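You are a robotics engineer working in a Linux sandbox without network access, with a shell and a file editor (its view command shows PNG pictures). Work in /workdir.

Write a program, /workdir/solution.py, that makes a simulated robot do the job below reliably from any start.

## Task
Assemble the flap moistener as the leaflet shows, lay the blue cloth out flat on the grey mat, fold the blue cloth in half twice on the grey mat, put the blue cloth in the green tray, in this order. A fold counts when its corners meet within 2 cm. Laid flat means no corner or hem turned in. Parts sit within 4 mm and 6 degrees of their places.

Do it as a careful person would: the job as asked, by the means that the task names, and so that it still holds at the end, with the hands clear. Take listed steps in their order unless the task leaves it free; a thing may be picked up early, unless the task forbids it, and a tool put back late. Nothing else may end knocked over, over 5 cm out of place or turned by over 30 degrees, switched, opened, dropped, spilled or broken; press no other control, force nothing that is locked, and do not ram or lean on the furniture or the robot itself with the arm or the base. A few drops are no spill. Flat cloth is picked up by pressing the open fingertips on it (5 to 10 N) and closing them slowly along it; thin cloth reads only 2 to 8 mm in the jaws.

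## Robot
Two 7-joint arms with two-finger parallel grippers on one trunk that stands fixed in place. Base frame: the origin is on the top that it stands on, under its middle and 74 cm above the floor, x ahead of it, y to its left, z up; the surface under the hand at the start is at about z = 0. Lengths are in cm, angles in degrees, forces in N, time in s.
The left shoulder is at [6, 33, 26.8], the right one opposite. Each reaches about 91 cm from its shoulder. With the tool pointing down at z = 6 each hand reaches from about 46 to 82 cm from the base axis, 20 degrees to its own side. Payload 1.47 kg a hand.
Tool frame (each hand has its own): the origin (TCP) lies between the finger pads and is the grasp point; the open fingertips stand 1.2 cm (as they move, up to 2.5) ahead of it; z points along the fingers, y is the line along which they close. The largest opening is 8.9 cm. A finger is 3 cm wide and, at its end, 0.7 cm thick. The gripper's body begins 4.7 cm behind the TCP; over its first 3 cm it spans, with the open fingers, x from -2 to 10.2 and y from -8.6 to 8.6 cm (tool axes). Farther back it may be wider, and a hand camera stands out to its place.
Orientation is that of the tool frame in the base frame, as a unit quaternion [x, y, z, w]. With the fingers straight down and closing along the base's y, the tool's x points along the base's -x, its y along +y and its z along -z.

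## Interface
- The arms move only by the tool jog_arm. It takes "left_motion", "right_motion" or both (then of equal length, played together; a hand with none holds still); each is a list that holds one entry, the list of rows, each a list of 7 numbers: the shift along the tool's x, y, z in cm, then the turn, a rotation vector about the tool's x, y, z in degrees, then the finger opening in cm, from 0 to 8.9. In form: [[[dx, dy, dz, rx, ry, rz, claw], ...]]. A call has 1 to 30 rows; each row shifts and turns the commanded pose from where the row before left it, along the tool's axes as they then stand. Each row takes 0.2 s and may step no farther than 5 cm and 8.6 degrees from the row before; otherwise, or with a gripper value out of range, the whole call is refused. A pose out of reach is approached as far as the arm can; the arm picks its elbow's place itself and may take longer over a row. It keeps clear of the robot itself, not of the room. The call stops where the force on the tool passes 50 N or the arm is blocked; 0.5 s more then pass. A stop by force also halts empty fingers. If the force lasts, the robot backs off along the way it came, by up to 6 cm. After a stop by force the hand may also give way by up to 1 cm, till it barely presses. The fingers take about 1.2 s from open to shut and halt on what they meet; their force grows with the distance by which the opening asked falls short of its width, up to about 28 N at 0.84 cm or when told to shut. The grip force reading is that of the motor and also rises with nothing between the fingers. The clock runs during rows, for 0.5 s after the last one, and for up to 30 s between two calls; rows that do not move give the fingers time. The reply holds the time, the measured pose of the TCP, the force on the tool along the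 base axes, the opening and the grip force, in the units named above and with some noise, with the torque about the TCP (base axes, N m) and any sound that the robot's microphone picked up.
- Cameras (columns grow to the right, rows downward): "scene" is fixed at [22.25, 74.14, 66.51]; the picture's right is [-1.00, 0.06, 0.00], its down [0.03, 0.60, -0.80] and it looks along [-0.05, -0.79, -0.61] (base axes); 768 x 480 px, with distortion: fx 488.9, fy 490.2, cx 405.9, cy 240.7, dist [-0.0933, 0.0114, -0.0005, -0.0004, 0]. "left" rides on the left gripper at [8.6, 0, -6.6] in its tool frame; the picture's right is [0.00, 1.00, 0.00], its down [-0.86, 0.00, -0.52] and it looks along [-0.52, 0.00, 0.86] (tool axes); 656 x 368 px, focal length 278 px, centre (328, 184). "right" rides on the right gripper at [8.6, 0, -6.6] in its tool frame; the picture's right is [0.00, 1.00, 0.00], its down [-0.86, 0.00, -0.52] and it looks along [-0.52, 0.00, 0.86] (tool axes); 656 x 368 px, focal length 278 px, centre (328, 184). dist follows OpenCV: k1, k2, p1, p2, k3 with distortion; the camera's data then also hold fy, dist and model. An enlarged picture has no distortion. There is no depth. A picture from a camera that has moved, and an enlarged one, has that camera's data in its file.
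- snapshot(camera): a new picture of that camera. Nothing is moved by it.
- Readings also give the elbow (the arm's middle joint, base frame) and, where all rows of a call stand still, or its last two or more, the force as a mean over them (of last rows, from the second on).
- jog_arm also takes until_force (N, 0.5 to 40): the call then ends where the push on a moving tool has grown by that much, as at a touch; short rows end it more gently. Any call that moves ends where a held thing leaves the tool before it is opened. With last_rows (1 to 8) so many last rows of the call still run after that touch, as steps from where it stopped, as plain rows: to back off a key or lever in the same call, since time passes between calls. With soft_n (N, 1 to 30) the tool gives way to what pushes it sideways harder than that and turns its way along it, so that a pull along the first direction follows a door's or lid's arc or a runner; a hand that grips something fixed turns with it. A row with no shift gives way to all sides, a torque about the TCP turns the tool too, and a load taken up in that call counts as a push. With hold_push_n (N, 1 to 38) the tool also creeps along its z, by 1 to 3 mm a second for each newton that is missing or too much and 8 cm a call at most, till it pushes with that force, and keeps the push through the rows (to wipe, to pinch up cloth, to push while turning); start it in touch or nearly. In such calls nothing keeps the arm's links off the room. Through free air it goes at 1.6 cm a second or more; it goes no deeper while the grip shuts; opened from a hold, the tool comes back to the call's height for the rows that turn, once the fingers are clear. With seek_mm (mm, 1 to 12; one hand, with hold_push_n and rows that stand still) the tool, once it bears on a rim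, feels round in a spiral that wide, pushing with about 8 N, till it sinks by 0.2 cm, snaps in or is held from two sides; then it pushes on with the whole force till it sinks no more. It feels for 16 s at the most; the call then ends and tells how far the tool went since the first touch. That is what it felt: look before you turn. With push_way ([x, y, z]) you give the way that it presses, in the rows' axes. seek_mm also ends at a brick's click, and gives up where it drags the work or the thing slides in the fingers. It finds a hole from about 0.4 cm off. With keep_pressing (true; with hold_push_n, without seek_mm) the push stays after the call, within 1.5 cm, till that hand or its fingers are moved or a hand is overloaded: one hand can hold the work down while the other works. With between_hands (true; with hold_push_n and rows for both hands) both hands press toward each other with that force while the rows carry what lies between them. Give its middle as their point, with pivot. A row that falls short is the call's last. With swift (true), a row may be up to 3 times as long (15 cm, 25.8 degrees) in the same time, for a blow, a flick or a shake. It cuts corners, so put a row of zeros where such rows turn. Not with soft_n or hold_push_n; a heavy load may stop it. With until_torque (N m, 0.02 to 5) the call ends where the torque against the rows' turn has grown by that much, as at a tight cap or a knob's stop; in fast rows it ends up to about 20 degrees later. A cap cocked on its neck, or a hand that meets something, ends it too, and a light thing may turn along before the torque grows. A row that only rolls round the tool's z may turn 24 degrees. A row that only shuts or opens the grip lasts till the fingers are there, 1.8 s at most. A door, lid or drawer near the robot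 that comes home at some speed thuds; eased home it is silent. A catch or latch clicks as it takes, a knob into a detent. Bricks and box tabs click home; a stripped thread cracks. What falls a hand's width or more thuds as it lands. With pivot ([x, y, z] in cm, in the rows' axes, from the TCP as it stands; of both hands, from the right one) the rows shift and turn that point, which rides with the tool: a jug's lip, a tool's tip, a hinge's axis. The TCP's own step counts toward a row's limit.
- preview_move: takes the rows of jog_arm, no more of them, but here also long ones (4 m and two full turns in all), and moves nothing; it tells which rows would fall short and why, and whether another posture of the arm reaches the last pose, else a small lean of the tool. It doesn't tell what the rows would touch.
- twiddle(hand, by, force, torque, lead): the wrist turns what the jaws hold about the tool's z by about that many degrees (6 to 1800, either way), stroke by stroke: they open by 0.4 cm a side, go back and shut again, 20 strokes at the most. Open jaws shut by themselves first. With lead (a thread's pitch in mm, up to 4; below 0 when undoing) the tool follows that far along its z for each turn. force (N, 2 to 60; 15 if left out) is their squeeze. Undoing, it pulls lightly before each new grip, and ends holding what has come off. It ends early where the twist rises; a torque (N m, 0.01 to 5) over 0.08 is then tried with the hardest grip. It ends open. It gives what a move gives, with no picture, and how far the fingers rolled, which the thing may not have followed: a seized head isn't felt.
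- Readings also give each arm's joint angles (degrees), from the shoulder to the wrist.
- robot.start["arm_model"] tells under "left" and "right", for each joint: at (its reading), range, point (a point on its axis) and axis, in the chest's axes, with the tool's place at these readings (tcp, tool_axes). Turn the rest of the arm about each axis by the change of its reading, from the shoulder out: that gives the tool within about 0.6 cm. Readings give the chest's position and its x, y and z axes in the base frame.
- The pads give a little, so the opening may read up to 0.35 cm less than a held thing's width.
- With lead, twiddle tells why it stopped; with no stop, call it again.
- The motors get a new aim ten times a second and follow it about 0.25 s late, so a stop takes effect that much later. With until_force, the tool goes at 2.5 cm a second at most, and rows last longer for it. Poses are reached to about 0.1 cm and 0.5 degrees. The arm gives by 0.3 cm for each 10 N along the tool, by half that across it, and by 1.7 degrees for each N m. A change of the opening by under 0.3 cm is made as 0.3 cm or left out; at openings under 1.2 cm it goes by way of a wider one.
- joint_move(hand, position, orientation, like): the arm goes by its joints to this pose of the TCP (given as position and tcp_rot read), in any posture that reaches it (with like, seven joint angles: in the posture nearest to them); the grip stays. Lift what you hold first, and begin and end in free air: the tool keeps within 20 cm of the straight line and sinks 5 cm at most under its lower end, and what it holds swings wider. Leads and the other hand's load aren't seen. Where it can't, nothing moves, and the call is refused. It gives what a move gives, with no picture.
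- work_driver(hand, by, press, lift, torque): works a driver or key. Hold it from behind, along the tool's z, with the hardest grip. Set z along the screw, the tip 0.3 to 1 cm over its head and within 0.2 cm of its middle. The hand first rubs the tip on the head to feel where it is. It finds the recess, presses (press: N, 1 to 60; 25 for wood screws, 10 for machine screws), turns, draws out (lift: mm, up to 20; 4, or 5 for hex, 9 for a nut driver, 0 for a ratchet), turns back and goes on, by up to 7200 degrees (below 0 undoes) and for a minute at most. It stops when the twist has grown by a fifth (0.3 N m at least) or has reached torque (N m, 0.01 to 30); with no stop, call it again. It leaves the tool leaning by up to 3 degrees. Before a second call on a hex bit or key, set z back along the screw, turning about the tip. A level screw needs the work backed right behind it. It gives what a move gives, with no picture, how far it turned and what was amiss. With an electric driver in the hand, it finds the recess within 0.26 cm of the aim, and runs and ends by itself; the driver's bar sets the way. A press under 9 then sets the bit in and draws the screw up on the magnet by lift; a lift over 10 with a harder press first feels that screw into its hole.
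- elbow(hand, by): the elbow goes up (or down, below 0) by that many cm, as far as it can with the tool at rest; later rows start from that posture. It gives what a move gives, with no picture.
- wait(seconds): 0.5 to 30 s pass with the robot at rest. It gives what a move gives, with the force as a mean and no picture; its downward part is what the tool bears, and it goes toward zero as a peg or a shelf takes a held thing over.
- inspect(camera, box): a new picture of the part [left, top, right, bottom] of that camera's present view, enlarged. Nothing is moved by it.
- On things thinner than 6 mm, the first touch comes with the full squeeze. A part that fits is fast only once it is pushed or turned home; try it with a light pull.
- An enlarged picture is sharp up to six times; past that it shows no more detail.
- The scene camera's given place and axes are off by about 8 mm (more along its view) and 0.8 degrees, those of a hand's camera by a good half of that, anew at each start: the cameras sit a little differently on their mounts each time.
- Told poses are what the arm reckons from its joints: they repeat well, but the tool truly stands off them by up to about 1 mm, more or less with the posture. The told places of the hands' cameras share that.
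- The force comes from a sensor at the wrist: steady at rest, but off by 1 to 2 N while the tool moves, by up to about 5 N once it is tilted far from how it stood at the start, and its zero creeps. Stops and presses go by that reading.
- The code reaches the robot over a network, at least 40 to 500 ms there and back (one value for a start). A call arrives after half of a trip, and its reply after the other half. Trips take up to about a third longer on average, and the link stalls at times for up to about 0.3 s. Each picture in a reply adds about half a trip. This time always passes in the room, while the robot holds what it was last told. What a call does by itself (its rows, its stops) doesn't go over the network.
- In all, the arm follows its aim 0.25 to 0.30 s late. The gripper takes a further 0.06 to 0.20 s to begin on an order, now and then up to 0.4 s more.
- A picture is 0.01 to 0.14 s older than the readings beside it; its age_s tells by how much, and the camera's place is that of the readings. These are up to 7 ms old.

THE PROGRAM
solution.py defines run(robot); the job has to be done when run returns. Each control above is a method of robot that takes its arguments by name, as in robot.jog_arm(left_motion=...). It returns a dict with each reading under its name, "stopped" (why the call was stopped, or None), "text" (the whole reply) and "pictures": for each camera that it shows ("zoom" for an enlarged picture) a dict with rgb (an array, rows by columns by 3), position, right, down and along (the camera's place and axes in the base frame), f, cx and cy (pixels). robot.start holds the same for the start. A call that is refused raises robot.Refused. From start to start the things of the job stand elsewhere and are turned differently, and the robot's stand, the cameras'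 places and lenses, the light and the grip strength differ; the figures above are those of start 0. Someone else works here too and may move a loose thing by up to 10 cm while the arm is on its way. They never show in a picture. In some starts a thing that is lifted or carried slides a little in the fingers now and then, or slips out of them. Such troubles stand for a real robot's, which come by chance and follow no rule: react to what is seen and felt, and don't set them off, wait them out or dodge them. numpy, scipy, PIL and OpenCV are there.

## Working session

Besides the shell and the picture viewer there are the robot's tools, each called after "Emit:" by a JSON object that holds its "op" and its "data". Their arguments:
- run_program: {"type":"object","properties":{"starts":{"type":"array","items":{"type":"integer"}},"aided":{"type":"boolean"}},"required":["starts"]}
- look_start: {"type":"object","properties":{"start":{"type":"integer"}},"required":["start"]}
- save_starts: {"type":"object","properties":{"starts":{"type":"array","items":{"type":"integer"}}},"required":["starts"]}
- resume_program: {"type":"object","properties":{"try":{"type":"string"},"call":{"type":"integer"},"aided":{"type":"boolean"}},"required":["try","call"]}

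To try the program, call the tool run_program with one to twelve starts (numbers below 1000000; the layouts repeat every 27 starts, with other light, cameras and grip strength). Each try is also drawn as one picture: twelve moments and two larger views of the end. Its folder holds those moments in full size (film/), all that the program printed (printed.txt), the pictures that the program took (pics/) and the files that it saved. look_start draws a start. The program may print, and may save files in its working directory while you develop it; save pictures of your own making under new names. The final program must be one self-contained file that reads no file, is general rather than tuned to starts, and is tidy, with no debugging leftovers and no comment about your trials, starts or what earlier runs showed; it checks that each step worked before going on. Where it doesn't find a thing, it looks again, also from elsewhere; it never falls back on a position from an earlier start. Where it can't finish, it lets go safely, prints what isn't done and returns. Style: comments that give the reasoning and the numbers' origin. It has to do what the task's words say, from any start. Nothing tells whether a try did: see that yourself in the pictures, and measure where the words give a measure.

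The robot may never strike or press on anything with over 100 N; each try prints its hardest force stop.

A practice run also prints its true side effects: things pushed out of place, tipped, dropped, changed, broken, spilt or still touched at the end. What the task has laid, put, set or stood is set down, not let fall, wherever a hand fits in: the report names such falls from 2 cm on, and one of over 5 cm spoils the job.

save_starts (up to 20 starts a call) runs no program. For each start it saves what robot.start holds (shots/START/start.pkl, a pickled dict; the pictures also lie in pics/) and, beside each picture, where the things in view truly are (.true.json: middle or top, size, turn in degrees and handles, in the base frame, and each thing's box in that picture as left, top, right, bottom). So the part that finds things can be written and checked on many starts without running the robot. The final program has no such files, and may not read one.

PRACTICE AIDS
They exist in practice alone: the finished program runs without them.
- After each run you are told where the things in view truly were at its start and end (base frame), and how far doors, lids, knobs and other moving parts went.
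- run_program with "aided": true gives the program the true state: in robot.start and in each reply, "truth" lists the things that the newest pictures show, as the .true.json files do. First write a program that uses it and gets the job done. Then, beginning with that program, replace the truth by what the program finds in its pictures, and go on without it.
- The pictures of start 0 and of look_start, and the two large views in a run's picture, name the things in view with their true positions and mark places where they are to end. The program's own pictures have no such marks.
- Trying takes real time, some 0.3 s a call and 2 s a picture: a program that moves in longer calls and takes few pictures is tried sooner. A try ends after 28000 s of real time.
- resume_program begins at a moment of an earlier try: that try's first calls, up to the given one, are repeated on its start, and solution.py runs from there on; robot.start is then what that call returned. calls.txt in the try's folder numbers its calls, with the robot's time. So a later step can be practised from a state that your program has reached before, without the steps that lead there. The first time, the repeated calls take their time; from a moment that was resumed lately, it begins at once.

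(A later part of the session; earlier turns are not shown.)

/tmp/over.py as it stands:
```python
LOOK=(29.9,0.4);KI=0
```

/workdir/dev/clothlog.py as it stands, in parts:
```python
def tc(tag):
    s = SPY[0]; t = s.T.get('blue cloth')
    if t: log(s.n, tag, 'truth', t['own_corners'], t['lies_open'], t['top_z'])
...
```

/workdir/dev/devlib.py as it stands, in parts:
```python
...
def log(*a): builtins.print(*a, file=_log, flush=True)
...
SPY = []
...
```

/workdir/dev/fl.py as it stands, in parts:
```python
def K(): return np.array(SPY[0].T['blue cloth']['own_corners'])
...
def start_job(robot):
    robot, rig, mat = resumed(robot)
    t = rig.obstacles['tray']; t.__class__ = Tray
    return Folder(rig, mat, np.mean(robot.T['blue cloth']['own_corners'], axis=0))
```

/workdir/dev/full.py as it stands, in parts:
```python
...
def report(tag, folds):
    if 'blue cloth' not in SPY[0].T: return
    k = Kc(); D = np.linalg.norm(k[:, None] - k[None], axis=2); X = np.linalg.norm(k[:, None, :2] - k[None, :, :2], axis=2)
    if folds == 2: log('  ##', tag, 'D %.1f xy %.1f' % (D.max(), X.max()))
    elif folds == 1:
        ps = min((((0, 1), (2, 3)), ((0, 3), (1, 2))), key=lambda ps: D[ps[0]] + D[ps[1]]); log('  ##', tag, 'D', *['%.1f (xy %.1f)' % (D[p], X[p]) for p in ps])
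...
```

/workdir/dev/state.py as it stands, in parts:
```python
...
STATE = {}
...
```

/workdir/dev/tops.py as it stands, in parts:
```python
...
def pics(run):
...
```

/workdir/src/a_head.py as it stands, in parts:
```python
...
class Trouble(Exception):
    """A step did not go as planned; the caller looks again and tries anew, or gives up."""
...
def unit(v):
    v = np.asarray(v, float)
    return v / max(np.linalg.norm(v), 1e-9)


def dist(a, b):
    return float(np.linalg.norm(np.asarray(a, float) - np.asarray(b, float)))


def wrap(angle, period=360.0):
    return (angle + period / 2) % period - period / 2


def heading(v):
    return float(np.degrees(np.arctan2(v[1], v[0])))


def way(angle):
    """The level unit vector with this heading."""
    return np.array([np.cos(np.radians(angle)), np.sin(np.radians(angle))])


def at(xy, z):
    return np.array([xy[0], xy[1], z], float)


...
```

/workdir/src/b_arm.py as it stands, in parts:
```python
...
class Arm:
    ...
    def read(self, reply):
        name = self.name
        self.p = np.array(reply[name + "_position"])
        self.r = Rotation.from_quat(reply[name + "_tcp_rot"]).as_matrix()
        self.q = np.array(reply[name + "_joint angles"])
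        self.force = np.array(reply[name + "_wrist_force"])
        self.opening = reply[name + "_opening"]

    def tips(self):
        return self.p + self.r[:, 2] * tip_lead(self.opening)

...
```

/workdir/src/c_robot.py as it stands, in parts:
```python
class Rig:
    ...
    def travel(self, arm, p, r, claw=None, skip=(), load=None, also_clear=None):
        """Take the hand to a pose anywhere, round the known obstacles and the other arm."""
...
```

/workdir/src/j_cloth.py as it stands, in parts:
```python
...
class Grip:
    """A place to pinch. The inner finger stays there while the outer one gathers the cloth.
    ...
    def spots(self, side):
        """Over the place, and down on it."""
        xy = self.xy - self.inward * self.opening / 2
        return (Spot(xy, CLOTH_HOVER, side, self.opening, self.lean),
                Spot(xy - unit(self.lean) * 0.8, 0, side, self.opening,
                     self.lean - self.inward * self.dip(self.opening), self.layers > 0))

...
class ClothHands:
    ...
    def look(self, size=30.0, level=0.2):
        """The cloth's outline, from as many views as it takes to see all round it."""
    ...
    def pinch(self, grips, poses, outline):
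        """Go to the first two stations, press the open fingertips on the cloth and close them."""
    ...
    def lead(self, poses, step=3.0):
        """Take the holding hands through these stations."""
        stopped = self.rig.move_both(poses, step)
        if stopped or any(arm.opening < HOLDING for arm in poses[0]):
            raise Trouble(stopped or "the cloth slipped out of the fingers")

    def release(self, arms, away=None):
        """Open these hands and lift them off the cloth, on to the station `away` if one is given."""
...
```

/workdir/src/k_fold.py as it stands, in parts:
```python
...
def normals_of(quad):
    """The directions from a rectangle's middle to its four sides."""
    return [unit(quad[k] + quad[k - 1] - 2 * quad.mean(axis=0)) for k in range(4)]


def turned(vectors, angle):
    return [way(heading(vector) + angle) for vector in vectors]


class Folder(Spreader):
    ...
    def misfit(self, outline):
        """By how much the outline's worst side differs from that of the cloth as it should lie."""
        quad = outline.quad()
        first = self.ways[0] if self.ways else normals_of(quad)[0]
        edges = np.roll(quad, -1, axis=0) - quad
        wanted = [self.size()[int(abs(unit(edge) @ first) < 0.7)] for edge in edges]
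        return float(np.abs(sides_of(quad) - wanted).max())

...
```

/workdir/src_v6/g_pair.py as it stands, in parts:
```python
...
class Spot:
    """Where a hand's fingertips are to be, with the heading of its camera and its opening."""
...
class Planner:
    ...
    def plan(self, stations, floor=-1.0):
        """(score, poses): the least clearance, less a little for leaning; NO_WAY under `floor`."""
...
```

```bash
cd /workdir; cat dev/fl.py dev/clothlog.py dev/go.sh dev/build.sh dev/tail.py dev/full.py dev/truth.py dev/seq.py; tail -90 runs/047_start13/solution.py
```

```text
def K(): return np.array(SPY[0].T['blue cloth']['own_corners'])
def report(tag, folds):
    k = K(); D = np.linalg.norm(k[:, None] - k[None], axis=2); X = np.linalg.norm(k[:, None, :2] - k[None, :, :2], axis=2)
    if folds == 2: log('  ##', tag, 'D %.1f xy %.1f' % (D.max(), X.max()), k.tolist())
    else:
        ps = min((((0, 1), (2, 3)), ((0, 3), (1, 2))), key=lambda ps: D[ps[0]] + D[ps[1]]); log('  ##', tag, 'D', *['%.1f (xy %.1f)' % (D[p], X[p]) for p in ps], k.tolist())
def start_job(robot):
    robot, rig, mat = resumed(robot)
    t = rig.obstacles['tray']; t.__class__ = Tray
    return Folder(rig, mat, np.mean(robot.T['blue cloth']['own_corners'], axis=0))
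def tc(tag):
    s = SPY[0]; t = s.T.get('blue cloth')
    if t: log(s.n, tag, 'truth', t['own_corners'], t['lies_open'], t['top_z'])
def _look(s, a, r):
    tc('look'); q = r.quad()
    pickle.dump(dict(n=SPY[0].n, loop=r.loop, corners=[(c.xy, c.angle) for c in r.corners], truth=SPY[0].T.get('blue cloth')), OUTS); OUTS.flush()
    return 'area %.2f long %.0f sides %s cut %s over %.1f hems %s' % (r.area / CLOTH_SIDE ** 2, dist(*[c.xy for c in r.ends()]), sides_of(q), np.array([-r.depth(c) for c in q]), s.overhang(q), [round(h[0], 2) for h in r.hems()[:3]])
OUTS = open('outs.pkl', 'wb')
_wrap(ClothHands, 'look', _look)
_wrap(ClothHands, 'pinched', lambda s, a, r: '%s +%.1f %s o %.2f f %s' % (a[0].name, a[1], a[0].tips(), a[0].opening, a[0].force))
_wrap(ClothHands, 'still_there', lambda s, a, r: None if min(x[1] for x in s.agreement) > 0.85 else '%s %s' % (r, np.array(s.agreement).ravel()))
_wrap(Spreader, 'stretch', lambda s, a, r: '%.1f %s %s' % (r, s.arms[0].force, s.arms[1].force))
_wrap(Spreader, 'spread', lambda s, a, r: '%s %s %s' % (a[3], a[4], r))
_wrap(Spreader, 'trail', lambda s, a, r: '')
_lay = Spreader.laying
_rel = ClothHands.release
def _release(s, *a):
    log(SPY[0].n, 'release', *['%s %s %d %.2f' % (x.name[0], x.tips(), side_of(x.r), x.opening) for x in a[0]]); _rel(s, *a)
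ClothHands.release = _release
def cloth_job(robot):
    robot = Spy(robot); rig = Rig(robot)
    mat, views = survey(rig)
    pickle.dump({h: rig.arms[h].mount for h in HANDS}, open('mounts.pkl', 'wb'))
    tray = find_tray(rig, views)
    job = Assembly(rig, mat, views)
    b = patch(views, navy, 0.9, 3.3, 70)
    pickle.dump((mat, rig.obstacles.keys().__repr__()), open('mat.pkl', 'wb'))
    pickle.dump({n: (type(o).__name__, o.__dict__) for n, o in rig.obstacles.items()}, open('room.pkl', 'wb'))
    return rig, Folder(rig, mat, b.centre), tray
_wrap(ClothHands, 'left_behind', lambda s, a, r: '%s %.2f' % (a[0].name, r))
#!/bin/bash
# go.sh exp.py 'overrides'
cd /workdir; echo -e "$2" > /tmp/over.py; dev/build.sh dev/clothlog.py dev/state.py dev/fl.py dev/$1 /tmp/over.py dev/tail.py
#!/bin/bash
cd /workdir; cat src/[a-y]_*.py dev/devlib.py "$@" > solution.py; python3 -m py_compile solution.py; date
run = guarded(run)
def Kc(): return np.array(SPY[0].T['blue cloth']['own_corners'])
def report(tag, folds):
    if 'blue cloth' not in SPY[0].T: return
    k = Kc(); D = np.linalg.norm(k[:, None] - k[None], axis=2); X = np.linalg.norm(k[:, None, :2] - k[None, :, :2], axis=2)
    if folds == 2: log('  ##', tag, 'D %.1f xy %.1f' % (D.max(), X.max()))
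    elif folds == 1:
        ps = min((((0, 1), (2, 3)), ((0, 3), (1, 2))), key=lambda ps: D[ps[0]] + D[ps[1]]); log('  ##', tag, 'D', *['%.1f (xy %.1f)' % (D[p], X[p]) for p in ps])
_l2 = ClothHands.look
def _look2(s, *a):
    r = _l2(s, *a)
    if getattr(s, 'ways', None): report('folds %d carried %d ways %s misfit %.1f' % (len(s.ways), s.carried, [round(heading(w)) for w in s.ways], s.misfit(r)), len(s.ways))
    return r
ClothHands.look = _look2
_wrap(Folder, 'fold', lambda s, a, r: 'toward %.0f lean %s' % (heading(a[3]), [np.round(np.degrees(a[1][7][x][1][:2, 2] @ np.array([a[3], left_of(a[3])]).T * -1)) for x in s.arms]))
_wrap(Folder, 'carry', lambda s, a, r: '')
_wrap(Folder, 'bring', lambda s, a, r: '%s -> %s' % (a[0].centre, s.centre))
_wrap(ClothHands, 'stroke', lambda s, a, r: '%s %.1f %s' % (a[0], a[2], r))
_wrap(Folder, 'plan_next', lambda s, a, r: None if a[2] != -1.5 or sys._getframe(2).f_code.co_name != 'step' else '%.2f' % r[0])
import sys
_survey = survey
def survey(rig):
    mat, views = _survey(rig); RIG.append((rig, mat))
    pickle.dump({h: rig.arms[h].mount for h in HANDS}, open('mounts.pkl', 'wb'))
    return mat, views
RIG = []
_pa = Folder.put_away
def _put_away(s):
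    pickle.dump((s.mat, ''), open('mat.pkl', 'wb'))
    pickle.dump({n: (type(o).__name__, o.__dict__) for n, o in s.rig.obstacles.items()}, open('room.pkl', 'wb'))
    log(SPY[0].n, 'CLOTH BEGINS', SPY[0].last['time_s']); _pa(s)
Folder.put_away = _put_away
_run = run
def run(robot):
    _run(Spy(robot))
from tops import *
run='/workdir/runs/'+sys.argv[1]; lo,hi=map(int,sys.argv[2:4]); K=None
for d in pics(run):
    for t in d['truth'] or []:
        if t['name']=='blue cloth' and lo<=d['n']<=hi and t['own_corners']!=K: K=t['own_corners']; print(d['n'],K,t['lies_open'],t['top_z'])
from tops import *
# seq.py cols scale run [first last] : ortho views of the high looks at the cloth, with true corners
run='/workdir/runs/'+sys.argv[3]; n0=[int(l.split()[0]) for l in open(run+'/log.txt') if 'CLOTH BEGINS' in l]; lo=int(sys.argv[4]) if len(sys.argv)>4 else (n0+[0])[0]; hi=int(sys.argv[5]) if len(sys.argv)>5 else 9999
rb=type('R',(),{})(); rb.start=pickle.load(open('/workdir/shots/1/start.pkl','rb')); rig=Rig(rb); M=pickle.load(open(run+'/mounts.pkl','rb')); ims=[];lab=[]; T=None
H=float(os.environ.get('H',24))
for d in pics(run):
    for t in d['truth'] or []:
        if t['name']=='blue cloth': T=t
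    h=d['tag']
    if h in HANDS and lo<=d['n']<=hi and d['pic']['position'][2]>25 and T:
        if lab and K==T['own_corners']: continue
        K=T['own_corners']; rig.take(d['read']); rig.arms[h].mount[:]=M[h]; v=View(d['pic'],rig.arms[h],[]); c=np.array(T['centre'][:2])
        im,P=ortho(v,c,int(H),int(120/H)); im=(255*(im/255.)**0.7).astype(np.uint8)
        for i,k in enumerate(T['own_corners']): cv2.circle(im,P(k),4,(0,0,255),1); cv2.putText(im,str(i),(P(k)[0]+5,P(k)[1]),0,0.4,(0,255,255),1)
        ims.append(im); lab.append('%d %d,%d'%(d['n'],*c))
mont(ims,int(sys.argv[1]),'/workdir/view/a.png',float(sys.argv[2]),lab)
def lead_out(job, poses):
    job.lead(poses[2:-3], 2.0); log('   at', *[a.tips() for a in poses[0]], *[a.opening for a in poses[0]])
    job.rig.jog({a: job.rig.line((a.aim_p, a.aim_r, 0), poses[-3][a], count=4) + [poses[-3][a]] * 2 for a in poses[0]})
    job.rig.move_both(poses[-2:-1], 1.0); job.rig.move_both(poses[-1:], 3.0)
    for a in poses[0]: a.busy = False
def corner_grip(quad, k, pinch, along=None):
    c = quad[k]; u, v = unit(quad[(k + 1) % 4] - c), unit(quad[k - 1] - c)
    if along is None: return Grip(c, unit(u + v), pinch)
    u, v = (u, v) if abs(u @ along) > 0.7 else (v, u)
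    return Grip(c + v * 1.8, u, pinch)
def fold(job, outline, out, pinch, tilt, low, beyond, brush, hem=None):
    quad, best = outline.quad(), (-4.0, None); order = np.argsort(quad @ out)
    for ks in (order[:2], order[1::-1]):
        pairs = {}
        for arm, k in zip(job.arms, ks):
            g = next(j for j in order[2:] if (j - k) % 2); along = out if hem is not None and (quad[k] - quad.mean(axis=0)) @ hem > 0 else None
            pairs[arm] = (corner_grip(quad, k, pinch, along), corner_grip(quad, g, pinch, along))
        for turned in itertools.product((0, 1), repeat=2):
            ways = {arm: arc(g, h, g.sides[w], tilt, low, beyond, brush) for (arm, (g, h)), w in zip(pairs.items(), turned)}
            for arm, (g, h) in pairs.items():
                if hem is not None and abs(g.inward @ hem) < 0.3:
                    for x in ways[arm]: x.__init__(x.tip + at(hem, 0) * -0.8 * (x.tip[2] <= 0), x.tip[2], x.side, x.opening, x.lean + hem * 18)
            score, poses = job.planner.plan([dict(zip(ways, spots)) for spots in zip(*ways.values())], best[0])
            if poses is not None and score > best[0] and job.planner.passable(poses): best = (score, poses, pairs)
    if best[1] is None: raise Trouble('no plan')
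    _, poses, pairs = best; log('fold score', best[0], [np.degrees(np.arccos(-p[1][2, 2])).round() for p in poses[1].values()])
    job.pinch({arm: pair[0] for arm, pair in pairs.items()}, poses, outline); lead_out(job, poses)
    edge = quad[order[2:]].mean(axis=0); job.centre = (edge + quad.mean(axis=0)) / 2
    return edge
def start_job(robot):
    robot, rig, mat = resumed(robot)
    return Folder(rig, mat, np.mean(robot.T['blue cloth']['own_corners'], axis=0), [])
def run(robot):
    job = start_job(robot); log(V)
    outline = job.look()
    if V.get('to'): job.slide(outline, np.r_[V['to'], 0]); outline = job.look()
    a, b = way(V['d1']), way(V['d2']); edge = fold(job, outline, a, V['p1'], V['t1'], V['z1'], V['b1'], V['br1']); outline = job.look(26, 36, 0.4); report('fold1', edge, -a)
    if V.get('s1'):
        quad = outline.quad()
        for c in sorted(quad, key=lambda c: -c @ a)[:2]: job.stroke(c, unit(unit(edge - c) - a), V['s1'])
        outline = job.look(26, 36, 0.4); report('stroked', edge, -a)
    fold(job, outline, b, V['p2'], V['t2'], V['z2'], V['b2'], V['br2'], -a if V['hem'] else None); outline = job.look(16, 28, 0.7); report('fold2')
    if V.get('s2'):
        c = max(outline.quad(), key=lambda c: c @ (a + b)); job.stroke(c, -unit(a + b), V['s2']); outline = job.look(16, 28, 0.7); report('stroked')
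    if V.get('p3'):
        tray = job.rig.obstacles.pop('tray'); job.planner.known.clear()
        to_tray(job, outline, a, b, tray, V); job.look(20, 30, 1.1); report('tray')
def to_tray(job, outline, a, b, tray, V):
    quad, best = outline.quad(), (-3, None); middle = quad.mean(axis=0)
    out = {'K': a + b, 'M': -a - b, 'E1': -b, 'E4': b, 'E3': a}[V['hold']]; n = 2 if V['hold'][0] == 'E' else 1
    corner = quad[np.argsort(-quad @ out)[:n]].mean(axis=0); grip = Grip(corner + a * V.get('o3', 0), unit(middle - corner), V['p3']); half = dist(middle, corner); hang = 2 * half - V['p3'][1]
    for arm, toward, side in itertools.product(job.arms, range(45 * (n == 1), 360, 90), grip.sides):
        onward = way(heading(tray.axes[:, 0]) + toward); end = tray.centre[:2] + onward * (half - V['p3'][1] - 1); turned = side + heading(onward) - heading(-grip.inward)
        take = [*grip.spots(side), Spot(grip.xy + grip.inward * 1, 5, side), Spot(grip.xy + grip.inward * hang * 0.6, hang + 4, side)]
        lay = [Spot(end - onward * back, z, turned, 0, onward * V['t3'] * t) for back, z, t in ((hang + 1, hang + 5, 0), (hang + 0.5, hang + 0.5, 0), (0.55 * hang, 0.7 * hang, 0.4), (2, 5, 0.9), (0, V['z3'], 1))]
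        plans = [job.planner.plan([{arm: spot} for spot in spots], best[0]) for spots in (take, lay)]
        if min(plans[0][0], plans[1][0]) > best[0]: best = (min(plans[0][0], plans[1][0]), plans[0][1], plans[1][1], arm, onward)
    if best[1] is None: raise Trouble('no plan 3')
    _, take, lay, arm, onward = best
    job.pinch({arm: grip}, take, outline); job.lead(take[2:], 2.0)
    load = np.array([(x, 0, z, 2.0) for x in (-6, 0, 6) for z in (hang / 2, hang + 1)])
    job.rig.travel(arm, *lay[0][arm], load=load); job.lead(lay[1:], 1.5); job.release([arm]); job.centre = tray.centre[:2]
    return onward
SC = {}
def peek(job, tag, arm=None):
    robot = job.rig.robot; arm = arm or job.arms[0]
    if not SC: SC.update(robot._r.snapshot(camera='scene')['pictures']['scene'])
    d = at(arm.tips(), max(arm.tips()[2] - 1, 1.5)) - SC['position']; u = SC['cx'] + SC['f'] * (d @ SC['right']) / (d @ SC['along']); v = SC['cy'] + SC['f'] * (d @ SC['down']) / (d @ SC['along'])
    r = robot.inspect(camera='scene', box=[int(u - 48), int(v - 30), int(u + 48), int(v + 30)]); im = r['pictures']['zoom']['rgb']
    im = cv2.resize((255 * (im[..., ::-1] / 255.) ** 0.6).astype(np.uint8), (384, 240), interpolation=cv2.INTER_AREA); cv2.putText(im, tag, (4, 18), 0, 0.6, (0, 255, 255), 2)
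    PEEKS.append(im); n = 4; rows = [np.hstack((PEEKS + [im * 0] * n)[i:i + n]) for i in range(0, len(PEEKS), n)]; cv2.imwrite('peek.png', np.vstack(rows))
PEEKS = []
_jog = Rig.jog
JOB = []
def _pj(s, paths, **o):
    r = _jog(s, paths, **o); a = [x for x in paths if x.busy or x.tips()[2] < 5]
    if V.get('peek') and JOB and a and a[0].tips()[2] < 6 and 'until_force' not in o: peek(JOB[0], '%d %s z%.1f' % (SPY[0].n, a[0].name[0], a[0].tips()[2]), a[0])
    return r
Rig.jog = _pj
_sj = start_job
def start_job(robot):
    JOB.append(_sj(robot)); return JOB[0]
def run(robot):
    job = start_job(robot); log(V); outline = job.look(16, 28, 0.7); a, b = way(0), way(-90)
    if V.get('s2'):
        c = max(outline.quad(), key=lambda c: c @ (a + b)); job.stroke(c, -unit(a + b), V['s2']); outline = job.look(16, 28, 0.7); report('stroked')
    tray = job.rig.obstacles.pop('tray'); job.planner.known.clear()
    onward = to_tray(job, outline, a, b, tray, V); outline = job.look(20, 30, 1.1); report('tray')
    c = max(outline.quad(), key=lambda c: c @ onward); job.stroke(c, -onward, 7.5); job.look(20, 30, 1.1); report('stroked')
run = guarded(run)
```

```bash
cd /workdir/dev; cat mkstate.py; cut -c1-200 state.py | head -40; grep -n "folds 2" ../runs/058_start13/log.txt ../runs/058_start19/log.txt ../runs/058_start21/log.txt | cut -c1-150; grep -n -B6 -A8 "^39[01] " ../runs/058_start13/log.txt | cut -c1-220; sed -n 385,395p ../runs/058_start13/calls.txt; sed -n 286,290p ../runs/058_start19/calls.txt
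```

```text
# mkstate.py RUN... : embed what a resumed run needs (arm model, mounts, mat, obstacles) in dev/state.py
import sys,os,pickle,base64,json,glob,numpy as np
D=[]
for name in sys.argv[1:]:
    run='/workdir/runs/'+name; s=int(run.split('start')[1])
    st=pickle.load(open(f'/workdir/shots/{s if s<29 else s%27}/start.pkl','rb'))
    extra={k:st[k] for k in ('arm_model','chest position')}
    extra['pictures']={h:dict(f=st['pictures'][h]['f'],rgb=np.zeros((368,656,0),np.uint8)) for h in('left','right')}
    T={}
    for f in glob.glob(f'/workdir/shots/{s if s<29 else s%27}/**/*.true.json',recursive=True):
        d=json.load(open(f)); d=d if isinstance(d,list) else d.get('things',d)
        for x in d: T.setdefault(x['name'],{}).update(x)
    room=pickle.load(open(run+'/room.pkl','rb')) if os.path.exists(run+'/room.pkl') else None
    D.append(dict(start=s,extra=extra,mounts=pickle.load(open(run+'/mounts.pkl','rb')),mat=pickle.load(open(run+'/mat.pkl','rb'))[0],T=T,room=room,scene=st['pictures']['scene']['position']))
open('state.py','w').write('import base64\nSTATES = pickle.loads(base64.b64decode(%r))\nSTATE = {}\n'%base64.b64encode(pickle.dumps(D))+'''
def resumed(robot):
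    robot = Spy(robot); now = robot.wait(seconds=0.5); eye = robot.snapshot(camera='scene')['pictures']['scene']['position']
    STATE.update(min(STATES, key=lambda s: dist(s['scene'], eye)))
    robot.start = {**now, **STATE['extra']}; rig = Rig(robot)
    for h, a in rig.arms.items(): a.mount[:] = STATE['mounts'][h]; a.claw = 0 if a.opening < 1.2 else min(a.opening, 8.9)
    pickle.dump(STATE['mounts'], open('mounts.pkl', 'wb')); pickle.dump((STATE['mat'], ''), open('mat.pkl', 'wb'))
    if STATE['room']:
        for n, (c, d) in STATE['room'].items(): o = globals()[c].__new__(globals()[c]); o.__dict__.update(d); rig.obstacles[n] = o
    else: truth_obstacles(rig, STATE['T'])
    pickle.dump({n: (type(o).__name__, o.__dict__) for n, o in rig.obstacles.items()}, open('room.pkl', 'wb'))
    return robot, rig, STATE['mat']
''')
import base64
STATES = pickle.loads(base64.b64decode(b'gASV7hkAAAAAAABdlH2UKIwFc3RhcnSUSw2MBWV4dHJhlH2UKIwJYXJtX21vZGVslH2UKIwEbGVmdJR9lCiMAmF0lF2UKEdARBXCj1wo9kfAItHrhR64Ukc/weuFHrhR7EdAXQcKPXCj10e/nrhR64UeuEdAUle
STATE = {}

def resumed(robot):
    robot = Spy(robot); now = robot.wait(seconds=0.5); eye = robot.snapshot(camera='scene')['pictures']['scene']['position']
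    STATE.update(min(STATES, key=lambda s: dist(s['scene'], eye)))
    robot.start = {**now, **STATE['extra']}; rig = Rig(robot)
    for h, a in rig.arms.items(): a.mount[:] = STATE['mounts'][h]; a.claw = 0 if a.opening < 1.2 else min(a.opening, 8.9)
    pickle.dump(STATE['mounts'], open('mounts.pkl', 'wb')); pickle.dump((STATE['mat'], ''), open('mat.pkl', 'wb'))
    if STATE['room']:
        for n, (c, d) in STATE['room'].items(): o = globals()[c].__new__(globals()[c]); o.__dict__.update(d); rig.obstacles[n] = o
    else: truth_obstacles(rig, STATE['T'])
    pickle.dump({n: (type(o).__name__, o.__dict__) for n, o in rig.obstacles.items()}, open('room.pkl', 'wb'))
    return robot, rig, STATE['mat']
../runs/058_start13/log.txt:147:  ## folds 2 carried 0 ways [-179, -89] misfit 0.2 D 2.2 xy 2.1
../runs/058_start13/log.txt:152:  ## folds 2 carried 0 ways [-180, -90] misfit 0.2 D 1.7 xy 1.4
../runs/058_start13/log.txt:160:  ## folds 2 carried 1 ways [-180, -90] misfit 7.9 D 18.4 xy 18.4
../runs/058_start19/log.txt:108:  ## folds 2 carried 0 ways [134, -136] misfit 0.7 D 1.6 xy 1.4
../runs/058_start19/log.txt:113:  ## folds 2 carried 0 ways [133, -140] misfit 0.5 D 1.8 xy 1.5
../runs/058_start19/log.txt:121:  ## folds 2 carried 1 ways [1, 89] misfit 10.0 D 21.1 xy 20.9
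../runs/058_start21/log.txt:116:  ## folds 2 carried 0 ways [-180, -89] misfit 1.1 D 13.0 xy 13.0
../runs/058_start21/log.txt:121:  ## folds 2 carried 0 ways [-179, -91] misfit 1.2 D 13.1 xy 13.1
../runs/058_start21/log.txt:127:  ## folds 2 carried 0 ways [180, -91] misfit 1.3 D 12.0 xy 12.0
../runs/058_start21/log.txt:135:  ## folds 2 carried 1 ways [177, -94] misfit 13.9 D 26.3 xy 26.3
../runs/058_start21/log.txt:229:  ## folds 2 carried 0 ways [179, -91] misfit 0.6 D 2.4 xy 2.2
../runs/058_start21/log.txt:234:  ## folds 2 carried 0 ways [179, -91] misfit 0.5 D 1.9 xy 1.8
../runs/058_start21/log.txt:242:  ## folds 2 carried 1 ways [177, -93] misfit 3.2 D 11.0 xy 11.0
144-378 fold toward -89 lean [array([32., 17.]), array([ 32., -14.])] 
145-381 look truth [[21.4, 0.3, 0.9], [21.4, 1.3, 0.6], [21.8, 1.5, 0.1], [23.1, 1.5, 1.5]] 0.26 2.1
146-381 look area 0.26 long 20 sides [14.24 14.28 14.45 14.28] cut [0.13 0.14 0.37 0.21] over -4.3 hems [1.68, 1.69, 1.71] (9s)
147-  ## folds 2 carried 0 ways [-179, -89] misfit 0.2 D 2.2 xy 2.1
148-385 release r [22.67  1.46  0.57] -45 8.87
149-387 stroke [21.19  0.34] 6.5 True 
150:390 look truth [[21.2, 0.0, 0.7], [21.2, 1.0, 0.4], [21.6, 1.3, 0.1], [22.1, 0.4, 1.4]] 0.25 2.0
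151:390 look area 0.25 long 20 sides [14.25 14.29 14.4  14.2 ] cut [0.16 0.15 0.37 0.21] over -4.3 hems [1.65, 1.68, 1.73] 
152-  ## folds 2 carried 0 ways [-180, -90] misfit 0.2 D 1.7 xy 1.4
153-392 plan_next 1.35 
154-398 pinched right +0.0 [24.3   3.59  0.35] o 0.40 f [ 0.2 -0.9  5.6] 
155-399 left_behind right 0.00 
156-402 release r [ 29.81 -50.18   0.95] -45 0.40
157-404 carry  
158-406 look truth [[28.1, -52.6, 1.4], [28.7, -51.2, 1.0], [26.6, -34.3, 1.4], [28.7, -52.4, 2.4]] 0.3 7.8
159-406 look area 0.29 long 23 sides [22.07 15.27 17.42 10.4 ] cut [1.48 1.84 0.61 1.35] over 49.6 hems [np.float64(1.37), np.float64(1.44), np.float64(1.77)] 
385 915.1 s jog_arm
386 916.1 s jog_arm
387 917.4 s jog_arm
388 920.5 s jog_arm
389 922.7 s jog_arm
390 923.1 s inspect
391 926.8 s jog_arm
392 927.1 s snapshot
393 930.6 s jog_arm
394 934.3 s jog_arm
395 935.9 s jog_arm
286 624.5 s jog_arm
287 626.8 s joint_move
288 626.9 s inspect
289 631.1 s jog_arm
290 631.1 s snapshot
```

```bash
cd /workdir; cat dev/devlib.py; cat src/f_cloth_see.py
```

```text
# ---- DEV ONLY ----
import builtins, pickle, time
_log = open('log.txt', 'w')
np.set_printoptions(precision=2, suppress=True, linewidth=200)
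def log(*a): builtins.print(*a, file=_log, flush=True)
class Spy:
    def __init__(s, robot):
        s._r = robot; s.start = robot.start; s.Refused = robot.Refused; s.T = {}; s.n = 0; s.calls = open('spy.txt', 'w'); s.t0 = time.time(); s.note(robot.start); s.pics = []
        s.keep('start', robot.start); SPY.append(s)
    def note(s, r):
        for x in r.get('truth', []): s.T.setdefault(x['name'], {}).update(x)
        if 'left_position' in r: s.last = r
    def keep(s, tag, r):
        for c, p in r.get('pictures', {}).items():
            q = {k: v for k, v in p.items() if k != 'rgb'}; q['png'] = cv2.imencode('.png', p['rgb'][..., ::-1])[1]
            s.pics.append(dict(n=s.n, tag=tag, cam=c, pic=q, truth=r.get('truth'), read={k: v for k, v in s.last.items() if k.startswith(('left_', 'right_', 'time'))}))
            pickle.dump(s.pics[-1], open('pics.pkl', 'ab'))
    def __getattr__(s, name):
        f = getattr(s._r, name)
        def call(**k):
            s.n += 1
            try: r = f(**k)
            except s._r.Refused as e:
                builtins.print(s.n, name, 'REFUSED', e, file=s.calls, flush=True); raise
            s.note(r); s.keep(k.get('camera', name), r)
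            hs = [h for h in HANDS if h + '_motion' in k or k.get('hand') == h]
            o = {a: b for a, b in k.items() if not a.endswith('_motion') and a not in ('position', 'orientation', 'like', 'hand')}
            msg = [x[:170] for x in r['text'].split('\n') if 'left_position' in r and not x.startswith(('left_', 'right_', 'chest', 'time_s')) and 'joints allow' not in x]
            builtins.print(s.n, '%.0f' % (time.time() - s.t0), r.get('time_s', ''), name, o, *['%s%d p%s f%s o%s q%s' % (h[0].upper(), len(k[h + '_motion'][0]) if h + '_motion' in k else 0, r[h + '_position'], r[h + '_wrist_force'], r[h + '_opening'], [int(x) for x in r[h + '_joint angles']]) for h in hs if h + '_position' in r], *msg, file=s.calls, flush=True)
            return r
        return call
def truth_obstacles(rig, T):
    for n, x in T.items():
        if 'centre' in x and 'size' in x and 'cloth' not in n:
            sz = x['size'] if n != 'white roller' else [3.8, 8.8, 4.2]
            rig.obstacles[n] = Box(x['centre'][:2], x['yaw'], sz[0], sz[1], x['foot_top_z'][1])
    if 'grey mat' in T and 'moistener leaflet' in T:
        m = np.array(T['grey mat']['top'][:2]); n = way(T['grey mat']['yaw'] + 90)
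        if n @ (np.array(T['moistener leaflet']['centre'][:2]) - m) < 0: n = -n
        rig.obstacles['wall'] = Wall(m + 48.5 * n, n)
def cam_pose(eye, side, lean=0.0):
    r = hand_down(side, CAMERA_LEAN - lean)
    return np.asarray(eye, float) - r @ CAMERA_AT, r
def guarded(f):
    def run(robot):
        try: f(robot)
        except Exception as e:
            import traceback; log(traceback.format_exc()[-1200:]); builtins.print('EXC', repr(e)[:100])
    return run

def _wrap(cls, name, show):
    f = getattr(cls, name)
    def g(self, *a, **k):
        t0 = time.process_time(); r = f(self, *a, **k); m = show(self, a, r)
        if m is not None: log(SPY[0].n, name, m, '(%.0fs)' % (time.process_time() - t0) if time.process_time() - t0 > 3 else '')
        return r
    setattr(cls, name, g)
SPY = []
FITS = open('fits.pkl', 'wb')
def _fit(s, a, r):
    p = s.part; pts = s.edges(np.zeros(6))[0] @ p.r.T + p.p; u = s.view.project(pts)
    pickle.dump(dict(n=SPY[0].n, name=p.name, share=s.share, u=u, shown=s.view.shows(u)), FITS); FITS.flush()
    return '%s %.2f %s yaw %.1f tilt %.1f moved %s' % (p.name, s.share, p.p, p.yaw, np.degrees(np.arccos(min(p.r[2, 2], 1))), (p.middle() - s.middle) @ s.axes)
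_wrap(Fit, 'adopt', _fit)
_wrap(Assembly, 'take', lambda s, a, r: '%s %s pitch %s open %s' % (a[0].name, r[0].name, r[1], r[0].opening))
_wrap(Assembly, 'insert', lambda s, a, r: '%s %s' % (a[1].name, r))
_wrap(Assembly, 'in_place', lambda s, a, r: '%s %s %s' % (a[0].name, r, (a[0].p - s.seat_of(a[0])) @ s.bearer(a[0]).r))
_wrap(Assembly, 'slide', lambda s, a, r: '%s %s' % (a, r))
_wrap(Assembly, 'make_room', lambda s, a, r: '')
_wrap(Assembly, 'hunt', lambda s, a, r: a[0].name)
def print(*a): log(SPY[0].n if SPY else '', 'PRINT', *a); builtins.print(*[str(x).replace('; the commanded pose is now the measured one', '').replace('; looking again', '') for x in a])
# ---------------------------------------------------------------------------------------------
# Seeing the cloth
# ---------------------------------------------------------------------------------------------

CLOTH_SIDE = 28.4        # the cloth is square; measured on it lying flat
OUTLINE_STEP = 0.2       # spacing of the points of an outline
CLOTH_BLUE = 0.8         # navy() reads about 1.4 on the cloth and under 0.3 on the mat and the top


def resample(loop, step):
    loop = np.vstack([loop, loop[:1]])
    along = np.r_[0, np.cumsum(np.linalg.norm(np.diff(loop, axis=0), axis=1))]
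    marks = np.arange(0, along[-1] - step / 2, step)
    return np.c_[np.interp(marks, along, loop[:, 0]), np.interp(marks, along, loop[:, 1])]


def area_of(loop):
    x, y = np.asarray(loop).T
    return float(x @ np.roll(y, -1) - y @ np.roll(x, -1)) / 2


def left_of(v):
    return np.stack([-v[..., 1], v[..., 0]], axis=-1)


def line_through(points):
    """(point, unit direction) of the line along these points, from the first toward the last."""
    vx, vy, x, y = cv2.fitLine(np.float32(points), cv2.DIST_L1, 0, 0.001, 0.001).ravel()
    along = np.array([vx, vy], float)
    return np.array([x, y], float), along * np.sign(along @ (points[-1] - points[0]))


def meeting(first, second):
    """Where two lines (point, direction) cross."""
    s = np.linalg.lstsq(np.c_[first[1], -second[1]], second[0] - first[0], rcond=None)[0]
    return first[0] + s[0] * first[1]


def bulge(points):
    """How far a run of points strays from the straight line between its ends."""
    return float(np.abs((points - points[0]) @ left_of(unit(points[-1] - points[0]))).max())


def depth_in(loop, xy):
    """How far a point lies inside a loop (below 0: outside)."""
    return cv2.pointPolygonTest(np.float32(loop), (float(xy[0]), float(xy[1])), True)


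class Corner:
    """A corner of an outline; `legs` are the lengths of straight outline ahead and behind.

    Where its tip is curled, `xy` is where its sides would meet and `cut` is how much is missing.
    """

    def __init__(self, loop, index):
        runs = [loop[(index + sense * np.arange(len(loop) // 2)) % len(loop)] for sense in (1, -1)]
        lines, self.xy = [line_through(run[3:17]) for run in runs], loop[index]
        for first, last, near in ((3, 17, 0.6), (22, 50, 4.5)):
            sides = [line_through(run[first:last]) for run in runs]
            if (max(bulge(run[first:last]) for run in runs) < 0.35
                    and dist(meeting(*sides), loop[index]) < near
                    and (first < 10 or (abs(sides[0][1] @ sides[1][1]) < 0.35
                                        and depth_in(loop, meeting(*sides)) < 0.3))):
                lines, self.xy = sides, meeting(*sides)
        self.index, self.ways = index, [line[1] for line in lines]
        self.cut = max(-depth_in(loop, self.xy), 0.0)
        self.inward = unit(self.ways[0] + self.ways[1])
        self.angle = float(np.degrees(np.arccos(np.clip(self.ways[0] @ self.ways[1], -1, 1))))
        self.legs = [OUTLINE_STEP * next((n for n in range(5, len(run), 3) if bulge(run[:n]) > 0.6),
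                                         len(run)) for run in runs]

    def oddness(self):
        """0 for a right angle, as one of the cloth's own corners makes; 1 when 40 degrees off."""
        return max(abs(self.angle - 90) - 8, 0) / 32


class Outline:
    """The cloth's outline on the top, anticlockwise."""

    def __init__(self, loop):
        self.loop = resample(loop if area_of(loop) > 0 else loop[::-1], OUTLINE_STEP)
        self.area, self.centre = area_of(self.loop), self.loop.mean(axis=0)
        ahead, behind = (np.roll(self.loop, k, axis=0) - self.loop for k in (-10, 10))
        angles = np.degrees(np.arctan2((left_of(ahead) * behind).sum(1), (ahead * behind).sum(1)))
        angles %= 360
        sharpest = ndimage.minimum_filter1d(angles, 17, mode="wrap")
        self.corners = []
        for index in np.flatnonzero((angles == sharpest) & (angles < 145)):
            corner = Corner(self.loop, index)
            if all(dist(corner.xy, other.xy) > 1 for other in self.corners):
                self.corners.append(corner)

    def run(self, first, last):
        """The points from one index on to another."""
        count = len(self.loop)
        return self.loop[(first + np.arange((last - first) % count + 1)) % count]

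    def depth(self, xy):
        return depth_in(self.loop, xy)

    def hems(self):
        """(doubt, corner, corner) for each stretch of the outline that may be a whole hem."""
        found = []
        for first, last in itertools.permutations(self.corners, 2):
            run = np.vstack([first.xy, self.run(first.index, last.index)[22:-22], last.xy])
            length = np.linalg.norm(np.diff(run, axis=0), axis=1).sum()
            if len(run) > 2 and 19 < dist(first.xy, last.xy) < CLOTH_SIDE + 2 and length < CLOTH_SIDE + 6:
                found.append((max(abs(length - CLOTH_SIDE) - 0.6, 0) / 4 + bulge(run) / 6
                              + (first.oddness() + last.oddness()) / 2
                              + (first.cut + last.cut) / 10, first, last))
        return sorted(found, key=lambda hem: hem[0])

    def ends(self):
        """The two points that lie farthest apart, as corners."""
        spans = np.linalg.norm(self.loop[:, None] - self.loop[None], axis=2)
        return [Corner(self.loop, index) for index in np.unravel_index(spans.argmax(), spans.shape)]

    def quad(self):
        """The four corners in which the lines along its four sides meet, anticlockwise."""
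        box = cv2.boxPoints(cv2.minAreaRect(np.float32(self.loop)))
        box = box if area_of(box) > 0 else box[::-1]
        ends = [int(np.argmin(np.linalg.norm(self.loop - corner, axis=1))) for corner in box]
        runs = [self.run(a, b) for a, b in zip(ends, np.roll(ends, -1))]
        if min(map(len, runs)) < 20:
            return np.array(box, float)
        lines = [line_through(run[len(run) // 10:-len(run) // 10]) for run in runs]
        return np.array([meeting(lines[k - 1], lines[k]) for k in range(4)])


def sides_of(quad):
    return np.linalg.norm(np.roll(quad, -1, axis=0) - quad, axis=1)


def trace_cloth(views, centre, reach, level):
    """(outline, whether all of it shows) of the largest blue patch round a point, or (None, False).

    Each place is taken from the first of the views that shows it.
    """
    chart = Chart(centre, reach, reach / 300)
    blue = chart.lay(views[0], navy(views[0]), level)
    for view in views[1:]:
        blue = np.where(np.isnan(blue), chart.lay(view, navy(view), level), blue)
    mask = cv2.morphologyEx(np.uint8(np.nan_to_num(blue) > CLOTH_BLUE), cv2.MORPH_OPEN,
                            np.ones((3, 3), np.uint8))
    contours = cv2.findContours(mask, cv2.RETR_EXTERNAL, cv2.CHAIN_APPROX_NONE)[0]
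    contour = max(contours, key=cv2.contourArea, default=None)
    if contour is None or cv2.contourArea(contour) * chart.step ** 2 < 60:
        return None, False
    columns, rows = contour[:, 0].T
    unseen = ndimage.binary_dilation(np.isnan(blue), iterations=3, border_value=1)
    loop = ndimage.gaussian_filter1d(chart.xy[rows, columns], 1.5, axis=0, mode="wrap")
    return Outline(loop), not unseen[rows, columns].any()
```

```bash
cd /workdir/dev; python3 mkstate.py 058_start13 058_start19; cat > exp27.py <<'EOF'
def to_tray(job, outline, V):
    quad, best = outline.quad(), (-3, None); middle = quad.mean(axis=0); a, b = job.ways; tray = job.rig.obstacles['tray']
    out = {'K': a + b, 'O': -a - b, 'C2': -b, 'C1': -a}[V['hold']]; n = 2 if V['hold'][0] == 'C' else 1
    corner = quad[np.argsort(-quad @ out)[:n]].mean(axis=0); half = dist(middle, corner)
    grip = Grip(corner + a * V.get('o', 0), unit(middle - corner), V['p'], V['layers']); hang = 2 * half - V['p'][1]; run = V.get('run', 1)
    for arm, toward, side in itertools.product(job.arms, range(45 * (n == 1), 360, 90), grip.sides):
        onward = way(heading(tray.axes[:, 0]) + toward); swing = wrap(heading(onward) - heading(-grip.inward))
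        end = tray.centre[:2] + onward * (half - V['p'][1] + V.get('on', 0)) + way(heading(a) + swing) * V.get('o', 0)
        take = [*grip.spots(side), Spot(grip.xy + grip.inward * 1, 5, side), Spot(grip.xy + grip.inward * hang * 0.6, hang + 4, side)]
        lay = [Spot(end - onward * back, z, side + swing, 0, onward * V.get('t', 0) * t) for back, z, t in ((hang + run, hang + 6, 0), (hang + run - 0.5, hang + 1.5, 0), (0.55 * hang + run / 2, 0.7 * hang, 0.4), (2, 5, 0.9), (0, V['z'], 1))]
        plans = [job.planner.plan([{arm: spot} for spot in spots], best[0]) for spots in (take, lay)]
        score = min(plans[0][0], plans[1][0]) - abs(swing) / 400
        if score > best[0]: best = (score, plans[0][1], plans[1][1], arm, onward, swing)
    if best[1] is None: raise Trouble('no plan 3')
    _, take, lay, arm, onward, swing = best; log('score', best[0], arm.name, swing)
    job.pinch({arm: grip}, take, outline); job.lead(take[2:3], 2.0); peek(job, 'lift', arm); job.lead(take[3:], 2.0); peek(job, 'hang', arm, 9)
    load = np.array([(x, 0, z, 2.0) for x in (-6, 0, 6) for z in (hang / 2, hang + 1)])
    job.rig.travel(arm, *lay[0][arm], load=load); job.lead(lay[1:], 1.5); job.release([arm]); job.centre = tray.centre[:2]
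    job.ways = turned(job.ways, swing); job.carried = True
SC = {}; PEEKS = []
def peek(job, tag, arm, below=1):
    robot = job.rig.robot
    if not SC: SC.update(robot._r.snapshot(camera='scene')['pictures']['scene'])
    d = at(arm.tips(), max(arm.tips()[2] - below, 1.5)) - SC['position']; u = SC['cx'] + SC['f'] * (d @ SC['right']) / (d @ SC['along']); v = SC['cy'] + SC['f'] * (d @ SC['down']) / (d @ SC['along'])
    r = robot.inspect(camera='scene', box=[int(u - 80), int(v - 60), int(u + 80), int(v + 60)]); keep(r['pictures']['zoom']['rgb'], tag); tc(tag)
def keep(im, tag):
    im = cv2.resize((255 * (im[..., ::-1] / 255.) ** 0.6).astype(np.uint8), (320, 240), interpolation=cv2.INTER_AREA); cv2.putText(im, tag, (4, 18), 0, 0.6, (0, 255, 255), 2)
    PEEKS.append(im); n = 3; rows = [np.hstack((PEEKS + [im * 0] * n)[i:i + n]) for i in range(0, len(PEEKS), n)]; cv2.imwrite('peek.png', np.vstack(rows))
def seen(job, tag):
    outline = job.look(22, 0.7 + 0.4 * job.carried); quad = outline.quad(); report(tag, 2)
    job.ways = [max(normals_of(quad), key=lambda normal: normal @ old) for old in job.ways]
    if job.carried: keep(cv2.imdecode(SPY[0].pics[-1]['pic']['png'], 1)[..., ::-1], tag)
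    return outline
def run(robot):
    job = start_job(robot); log(V); job.ways = {13: [way(180), way(-90)], 19: [way(133), way(-140)]}[STATE['start']]
    outline = seen(job, 'before')
    for k in range(V.get('n', 1)):
        to_tray(job, outline, V); outline = seen(job, 'tray')
        if job.misfit(outline) > 3: break
EOF
./go.sh exp27.py "V=dict(hold='C2',p=(5.0,3.2),layers=2,z=1.2,run=3)"
```

```text
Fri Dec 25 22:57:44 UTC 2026
```

Emit:
{"op": "resume_program", "data": {"try": "058_start19", "call": 288, "aided": true}}

```text
start 19: the program ran to its end; ended at 665 s after 23 calls; force stops 0; side effects: none; picture: runs/059_start19/film.png
truly, at the start (base frame, cm): moistener foot middle [26.6, -10.8, 0.8], turned -168.0 degrees; blue well middle [15.2, -22.6, 2.6], turned -116.0 degrees; felt wick middle [35.9, -24.7, 0.9], turned 96.0 degrees; white roller middle [28.5, -26.7, 2.2], turned 17.0 degrees; steel collar middle [41.6, -7.7, 0.6], turned -32.0 degrees; green tray top [26.9, -45.1, 0.4], turned -90.0 degrees; moistener leaflet middle [65.4, -18.2, 13.3], turned -86.0 degrees; roller chock middle [28.6, -26.6, 0.6], turned -73.0 degrees; green tray middle [26.9, -45.1, 1.1], turned -90.0 degrees
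truly, at the end (base frame, cm): moistener foot middle [26.6, -10.8, 0.8], turned -168.0 degrees; blue well middle [26.6, -10.9, 3.6], turned -168.0 degrees; white roller middle [26.6, -10.9, 5.2], turned 102.0 degrees; steel collar middle [26.6, -10.9, 6.0], turned 12.0 degrees; blue cloth middle [25.7, -45.9, 1.2], its own corners [[21.7, -39.7, 1.1], [21.2, -41.1, 1.4], [20.2, -39.2, 0.9], [23.0, -40.6, 0.5]], 23% lying open; green tray top [26.9, -45.1, 0.4], turned -90.0 degrees; green tray middle [26.9, -45.1, 1.1], turned -90.0 degrees; roller chock middle [28.6, -26.6, 0.6], turned -73.0 degrees; yellow t-shirt middle [28.8, 54.4, 5.2], its own corners (two of the hem, then the upper outer ends) [[38.5, 57.5, 4.9], [38.2, 51.0, 5.5], [31.6, 48.8, 5.0], [31.0, 60.0, 5.0]], the middle of its top edge [38.7, 54.5, 4.7], 28% lying open
```

```bash
cd /workdir; cat runs/059_start19/log.txt | cut -c1-200; cp runs/059_start19/peek.png view/a.png
```

```text
{'hold': 'C2', 'p': (5.0, 3.2), 'layers': 2, 'z': 1.2, 'run': 3}
5 look truth [[15.8, 14.0, 0.3], [14.8, 13.9, 1.1], [15.2, 14.0, 0.7], [15.6, 15.2, 0.1]] 0.27 2.3
5 look area 0.25 long 21 sides [14.43 13.7  14.31 14.89] cut [0.98 0.62 0.13 0.32] over -2.7 hems [np.float64(1.69), 1.74, 1.75] 
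  ## before D 1.8 xy 1.5 [[15.8, 14.0, 0.3], [14.8, 13.9, 1.1], [15.2, 14.0, 0.7], [15.6, 15.2, 0.1]]
score 1.9022654273063666 right -39.093829077453336
11 pinched right +0.0 [27.85 16.21  0.28] o 0.97 f [2.5 1.7 6.8] 
12 left_behind right 0.00 
14 lift truth [[14.9, 15.2, 0.3], [14.0, 15.4, 1.1], [14.5, 15.7, 0.8], [15.0, 16.4, 0.1]] 0.22 6.4
16 hang truth [[19.0, 16.8, 2.0], [17.1, 15.1, 2.0], [17.6, 16.7, 3.6], [19.0, 17.4, 2.4]] 0.09 16.5
18 release r [ 31.05 -46.05   1.16] -89 0.36
22 look truth [[21.7, -39.7, 1.1], [21.2, -41.1, 1.4], [20.2, -39.2, 0.9], [23.0, -40.6, 0.5]] 0.23 3.5
22 look area 0.23 long 19 sides [14.15 13.2  13.67 14.06] cut [ 0.58  0.19 -0.08  1.89] over 48.9 hems [np.float64(1.79), np.float64(1.83)] 
  ## tray D 3.2 xy 3.1 [[21.7, -39.7, 1.1], [21.2, -41.1, 1.4], [20.2, -39.2, 0.9], [23.0, -40.6, 0.5]]
```

View /workdir/view/a.png

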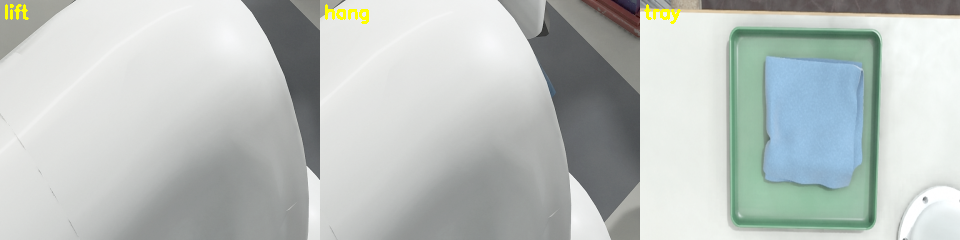

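```bash
cd /workdir/dev; python3 - <<'EOF'
s=open('exp27.py').read()
s=s.replace("    robot = job.rig.robot\n    if not SC","    robot = job.rig.robot; job.rig.look(arm); keep(cv2.imdecode(SPY[0].pics[-1]['pic']['png'], 1)[..., ::-1], tag); return rel(job, tag)\n    if not SC")
s=s.replace("quad = outline.quad(); report(tag, 2)\n","quad = outline.quad()\n").replace("    if job.carried: keep(","    rel(job, tag)\n    if job.carried: keep(")
s=s.replace("def seen(","""def rel(job, tag):
    k = K()
    if not ORDER: ORDER.extend(np.argsort(k[:, 2]))
    k = k[ORDER]; X = np.linalg.norm(k[:, None, :2] - k[None, :, :2], axis=2); d = k[:, :2] - k[:, :2].mean(axis=0)
    log('  ##', tag, 'xy %.1f' % X.max(), 'a', (d @ job.ways[0]).round(1), 'b', (d @ job.ways[1]).round(1), 'z', k[:, 2])
ORDER = []
def seen(""")
open('exp27.py','w').write(s)
EOF
./go.sh exp27.py "V=dict(hold='O',p=(4.5,3.4),layers=2,z=1.2,run=3)"
```

```text
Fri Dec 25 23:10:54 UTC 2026
```

Emit:
{"op": "resume_program", "data": {"try": "058_start19", "call": 288, "aided": true}}

```text
start 19: the program ran to its end; ended at 665 s after 22 calls; force stops 0; side effects: none; picture: runs/060_start19/film.png
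truly, at the start (base frame, cm): moistener foot middle [26.6, -10.8, 0.8], turned -168.0 degrees; blue well middle [15.2, -22.6, 2.6], turned -116.0 degrees; felt wick middle [35.9, -24.7, 0.9], turned 96.0 degrees; white roller middle [28.5, -26.7, 2.2], turned 17.0 degrees; steel collar middle [41.6, -7.7, 0.6], turned -32.0 degrees; green tray top [26.9, -45.1, 0.4], turned -90.0 degrees; moistener leaflet middle [65.4, -18.2, 13.3], turned -86.0 degrees; roller chock middle [28.6, -26.6, 0.6], turned -73.0 degrees; green tray middle [26.9, -45.1, 1.1], turned -90.0 degrees
truly, at the end (base frame, cm): moistener foot middle [26.6, -10.8, 0.8], turned -168.0 degrees; blue well middle [26.6, -10.9, 3.6], turned -168.0 degrees; white roller middle [26.6, -10.9, 5.2], turned 102.0 degrees; steel collar middle [26.6, -10.9, 6.0], turned 12.0 degrees; blue cloth middle [28.8, -47.5, 1.1], its own corners [[36.1, -41.9, 0.5], [36.6, -41.7, 1.1], [36.9, -42.2, 1.1], [36.3, -43.6, 0.5]], 25% lying open; grey mat top [28.3, 19.0, 0.0], turned -90.0 degrees; green tray top [26.9, -45.1, 0.4], turned -90.0 degrees; green tray middle [26.9, -45.1, 1.1], turned -90.0 degrees; roller chock middle [28.6, -26.6, 0.6], turned -73.0 degrees; yellow t-shirt middle [28.8, 54.4, 5.2], its own corners (two of the hem, then the upper outer ends) [[38.5, 57.5, 4.9], [38.2, 51.0, 5.5], [31.6, 48.8, 5.0], [31.0, 60.0, 5.0]], the middle of its top edge [38.7, 54.5, 4.7], 28% lying open; folded yellow t-shirt middle [30.6, 53.8, 3.0], turned -89.0 degrees; folded yellow t-shirt middle [30.1, 54.2, 1.0], turned -91.0 degrees
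```

```bash
cd /workdir/dev; ./go.sh exp27.py "V=dict(hold='C2',p=(3.5,2.6),layers=1,z=1.0,run=3)"
```

```text
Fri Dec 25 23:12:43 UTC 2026
```

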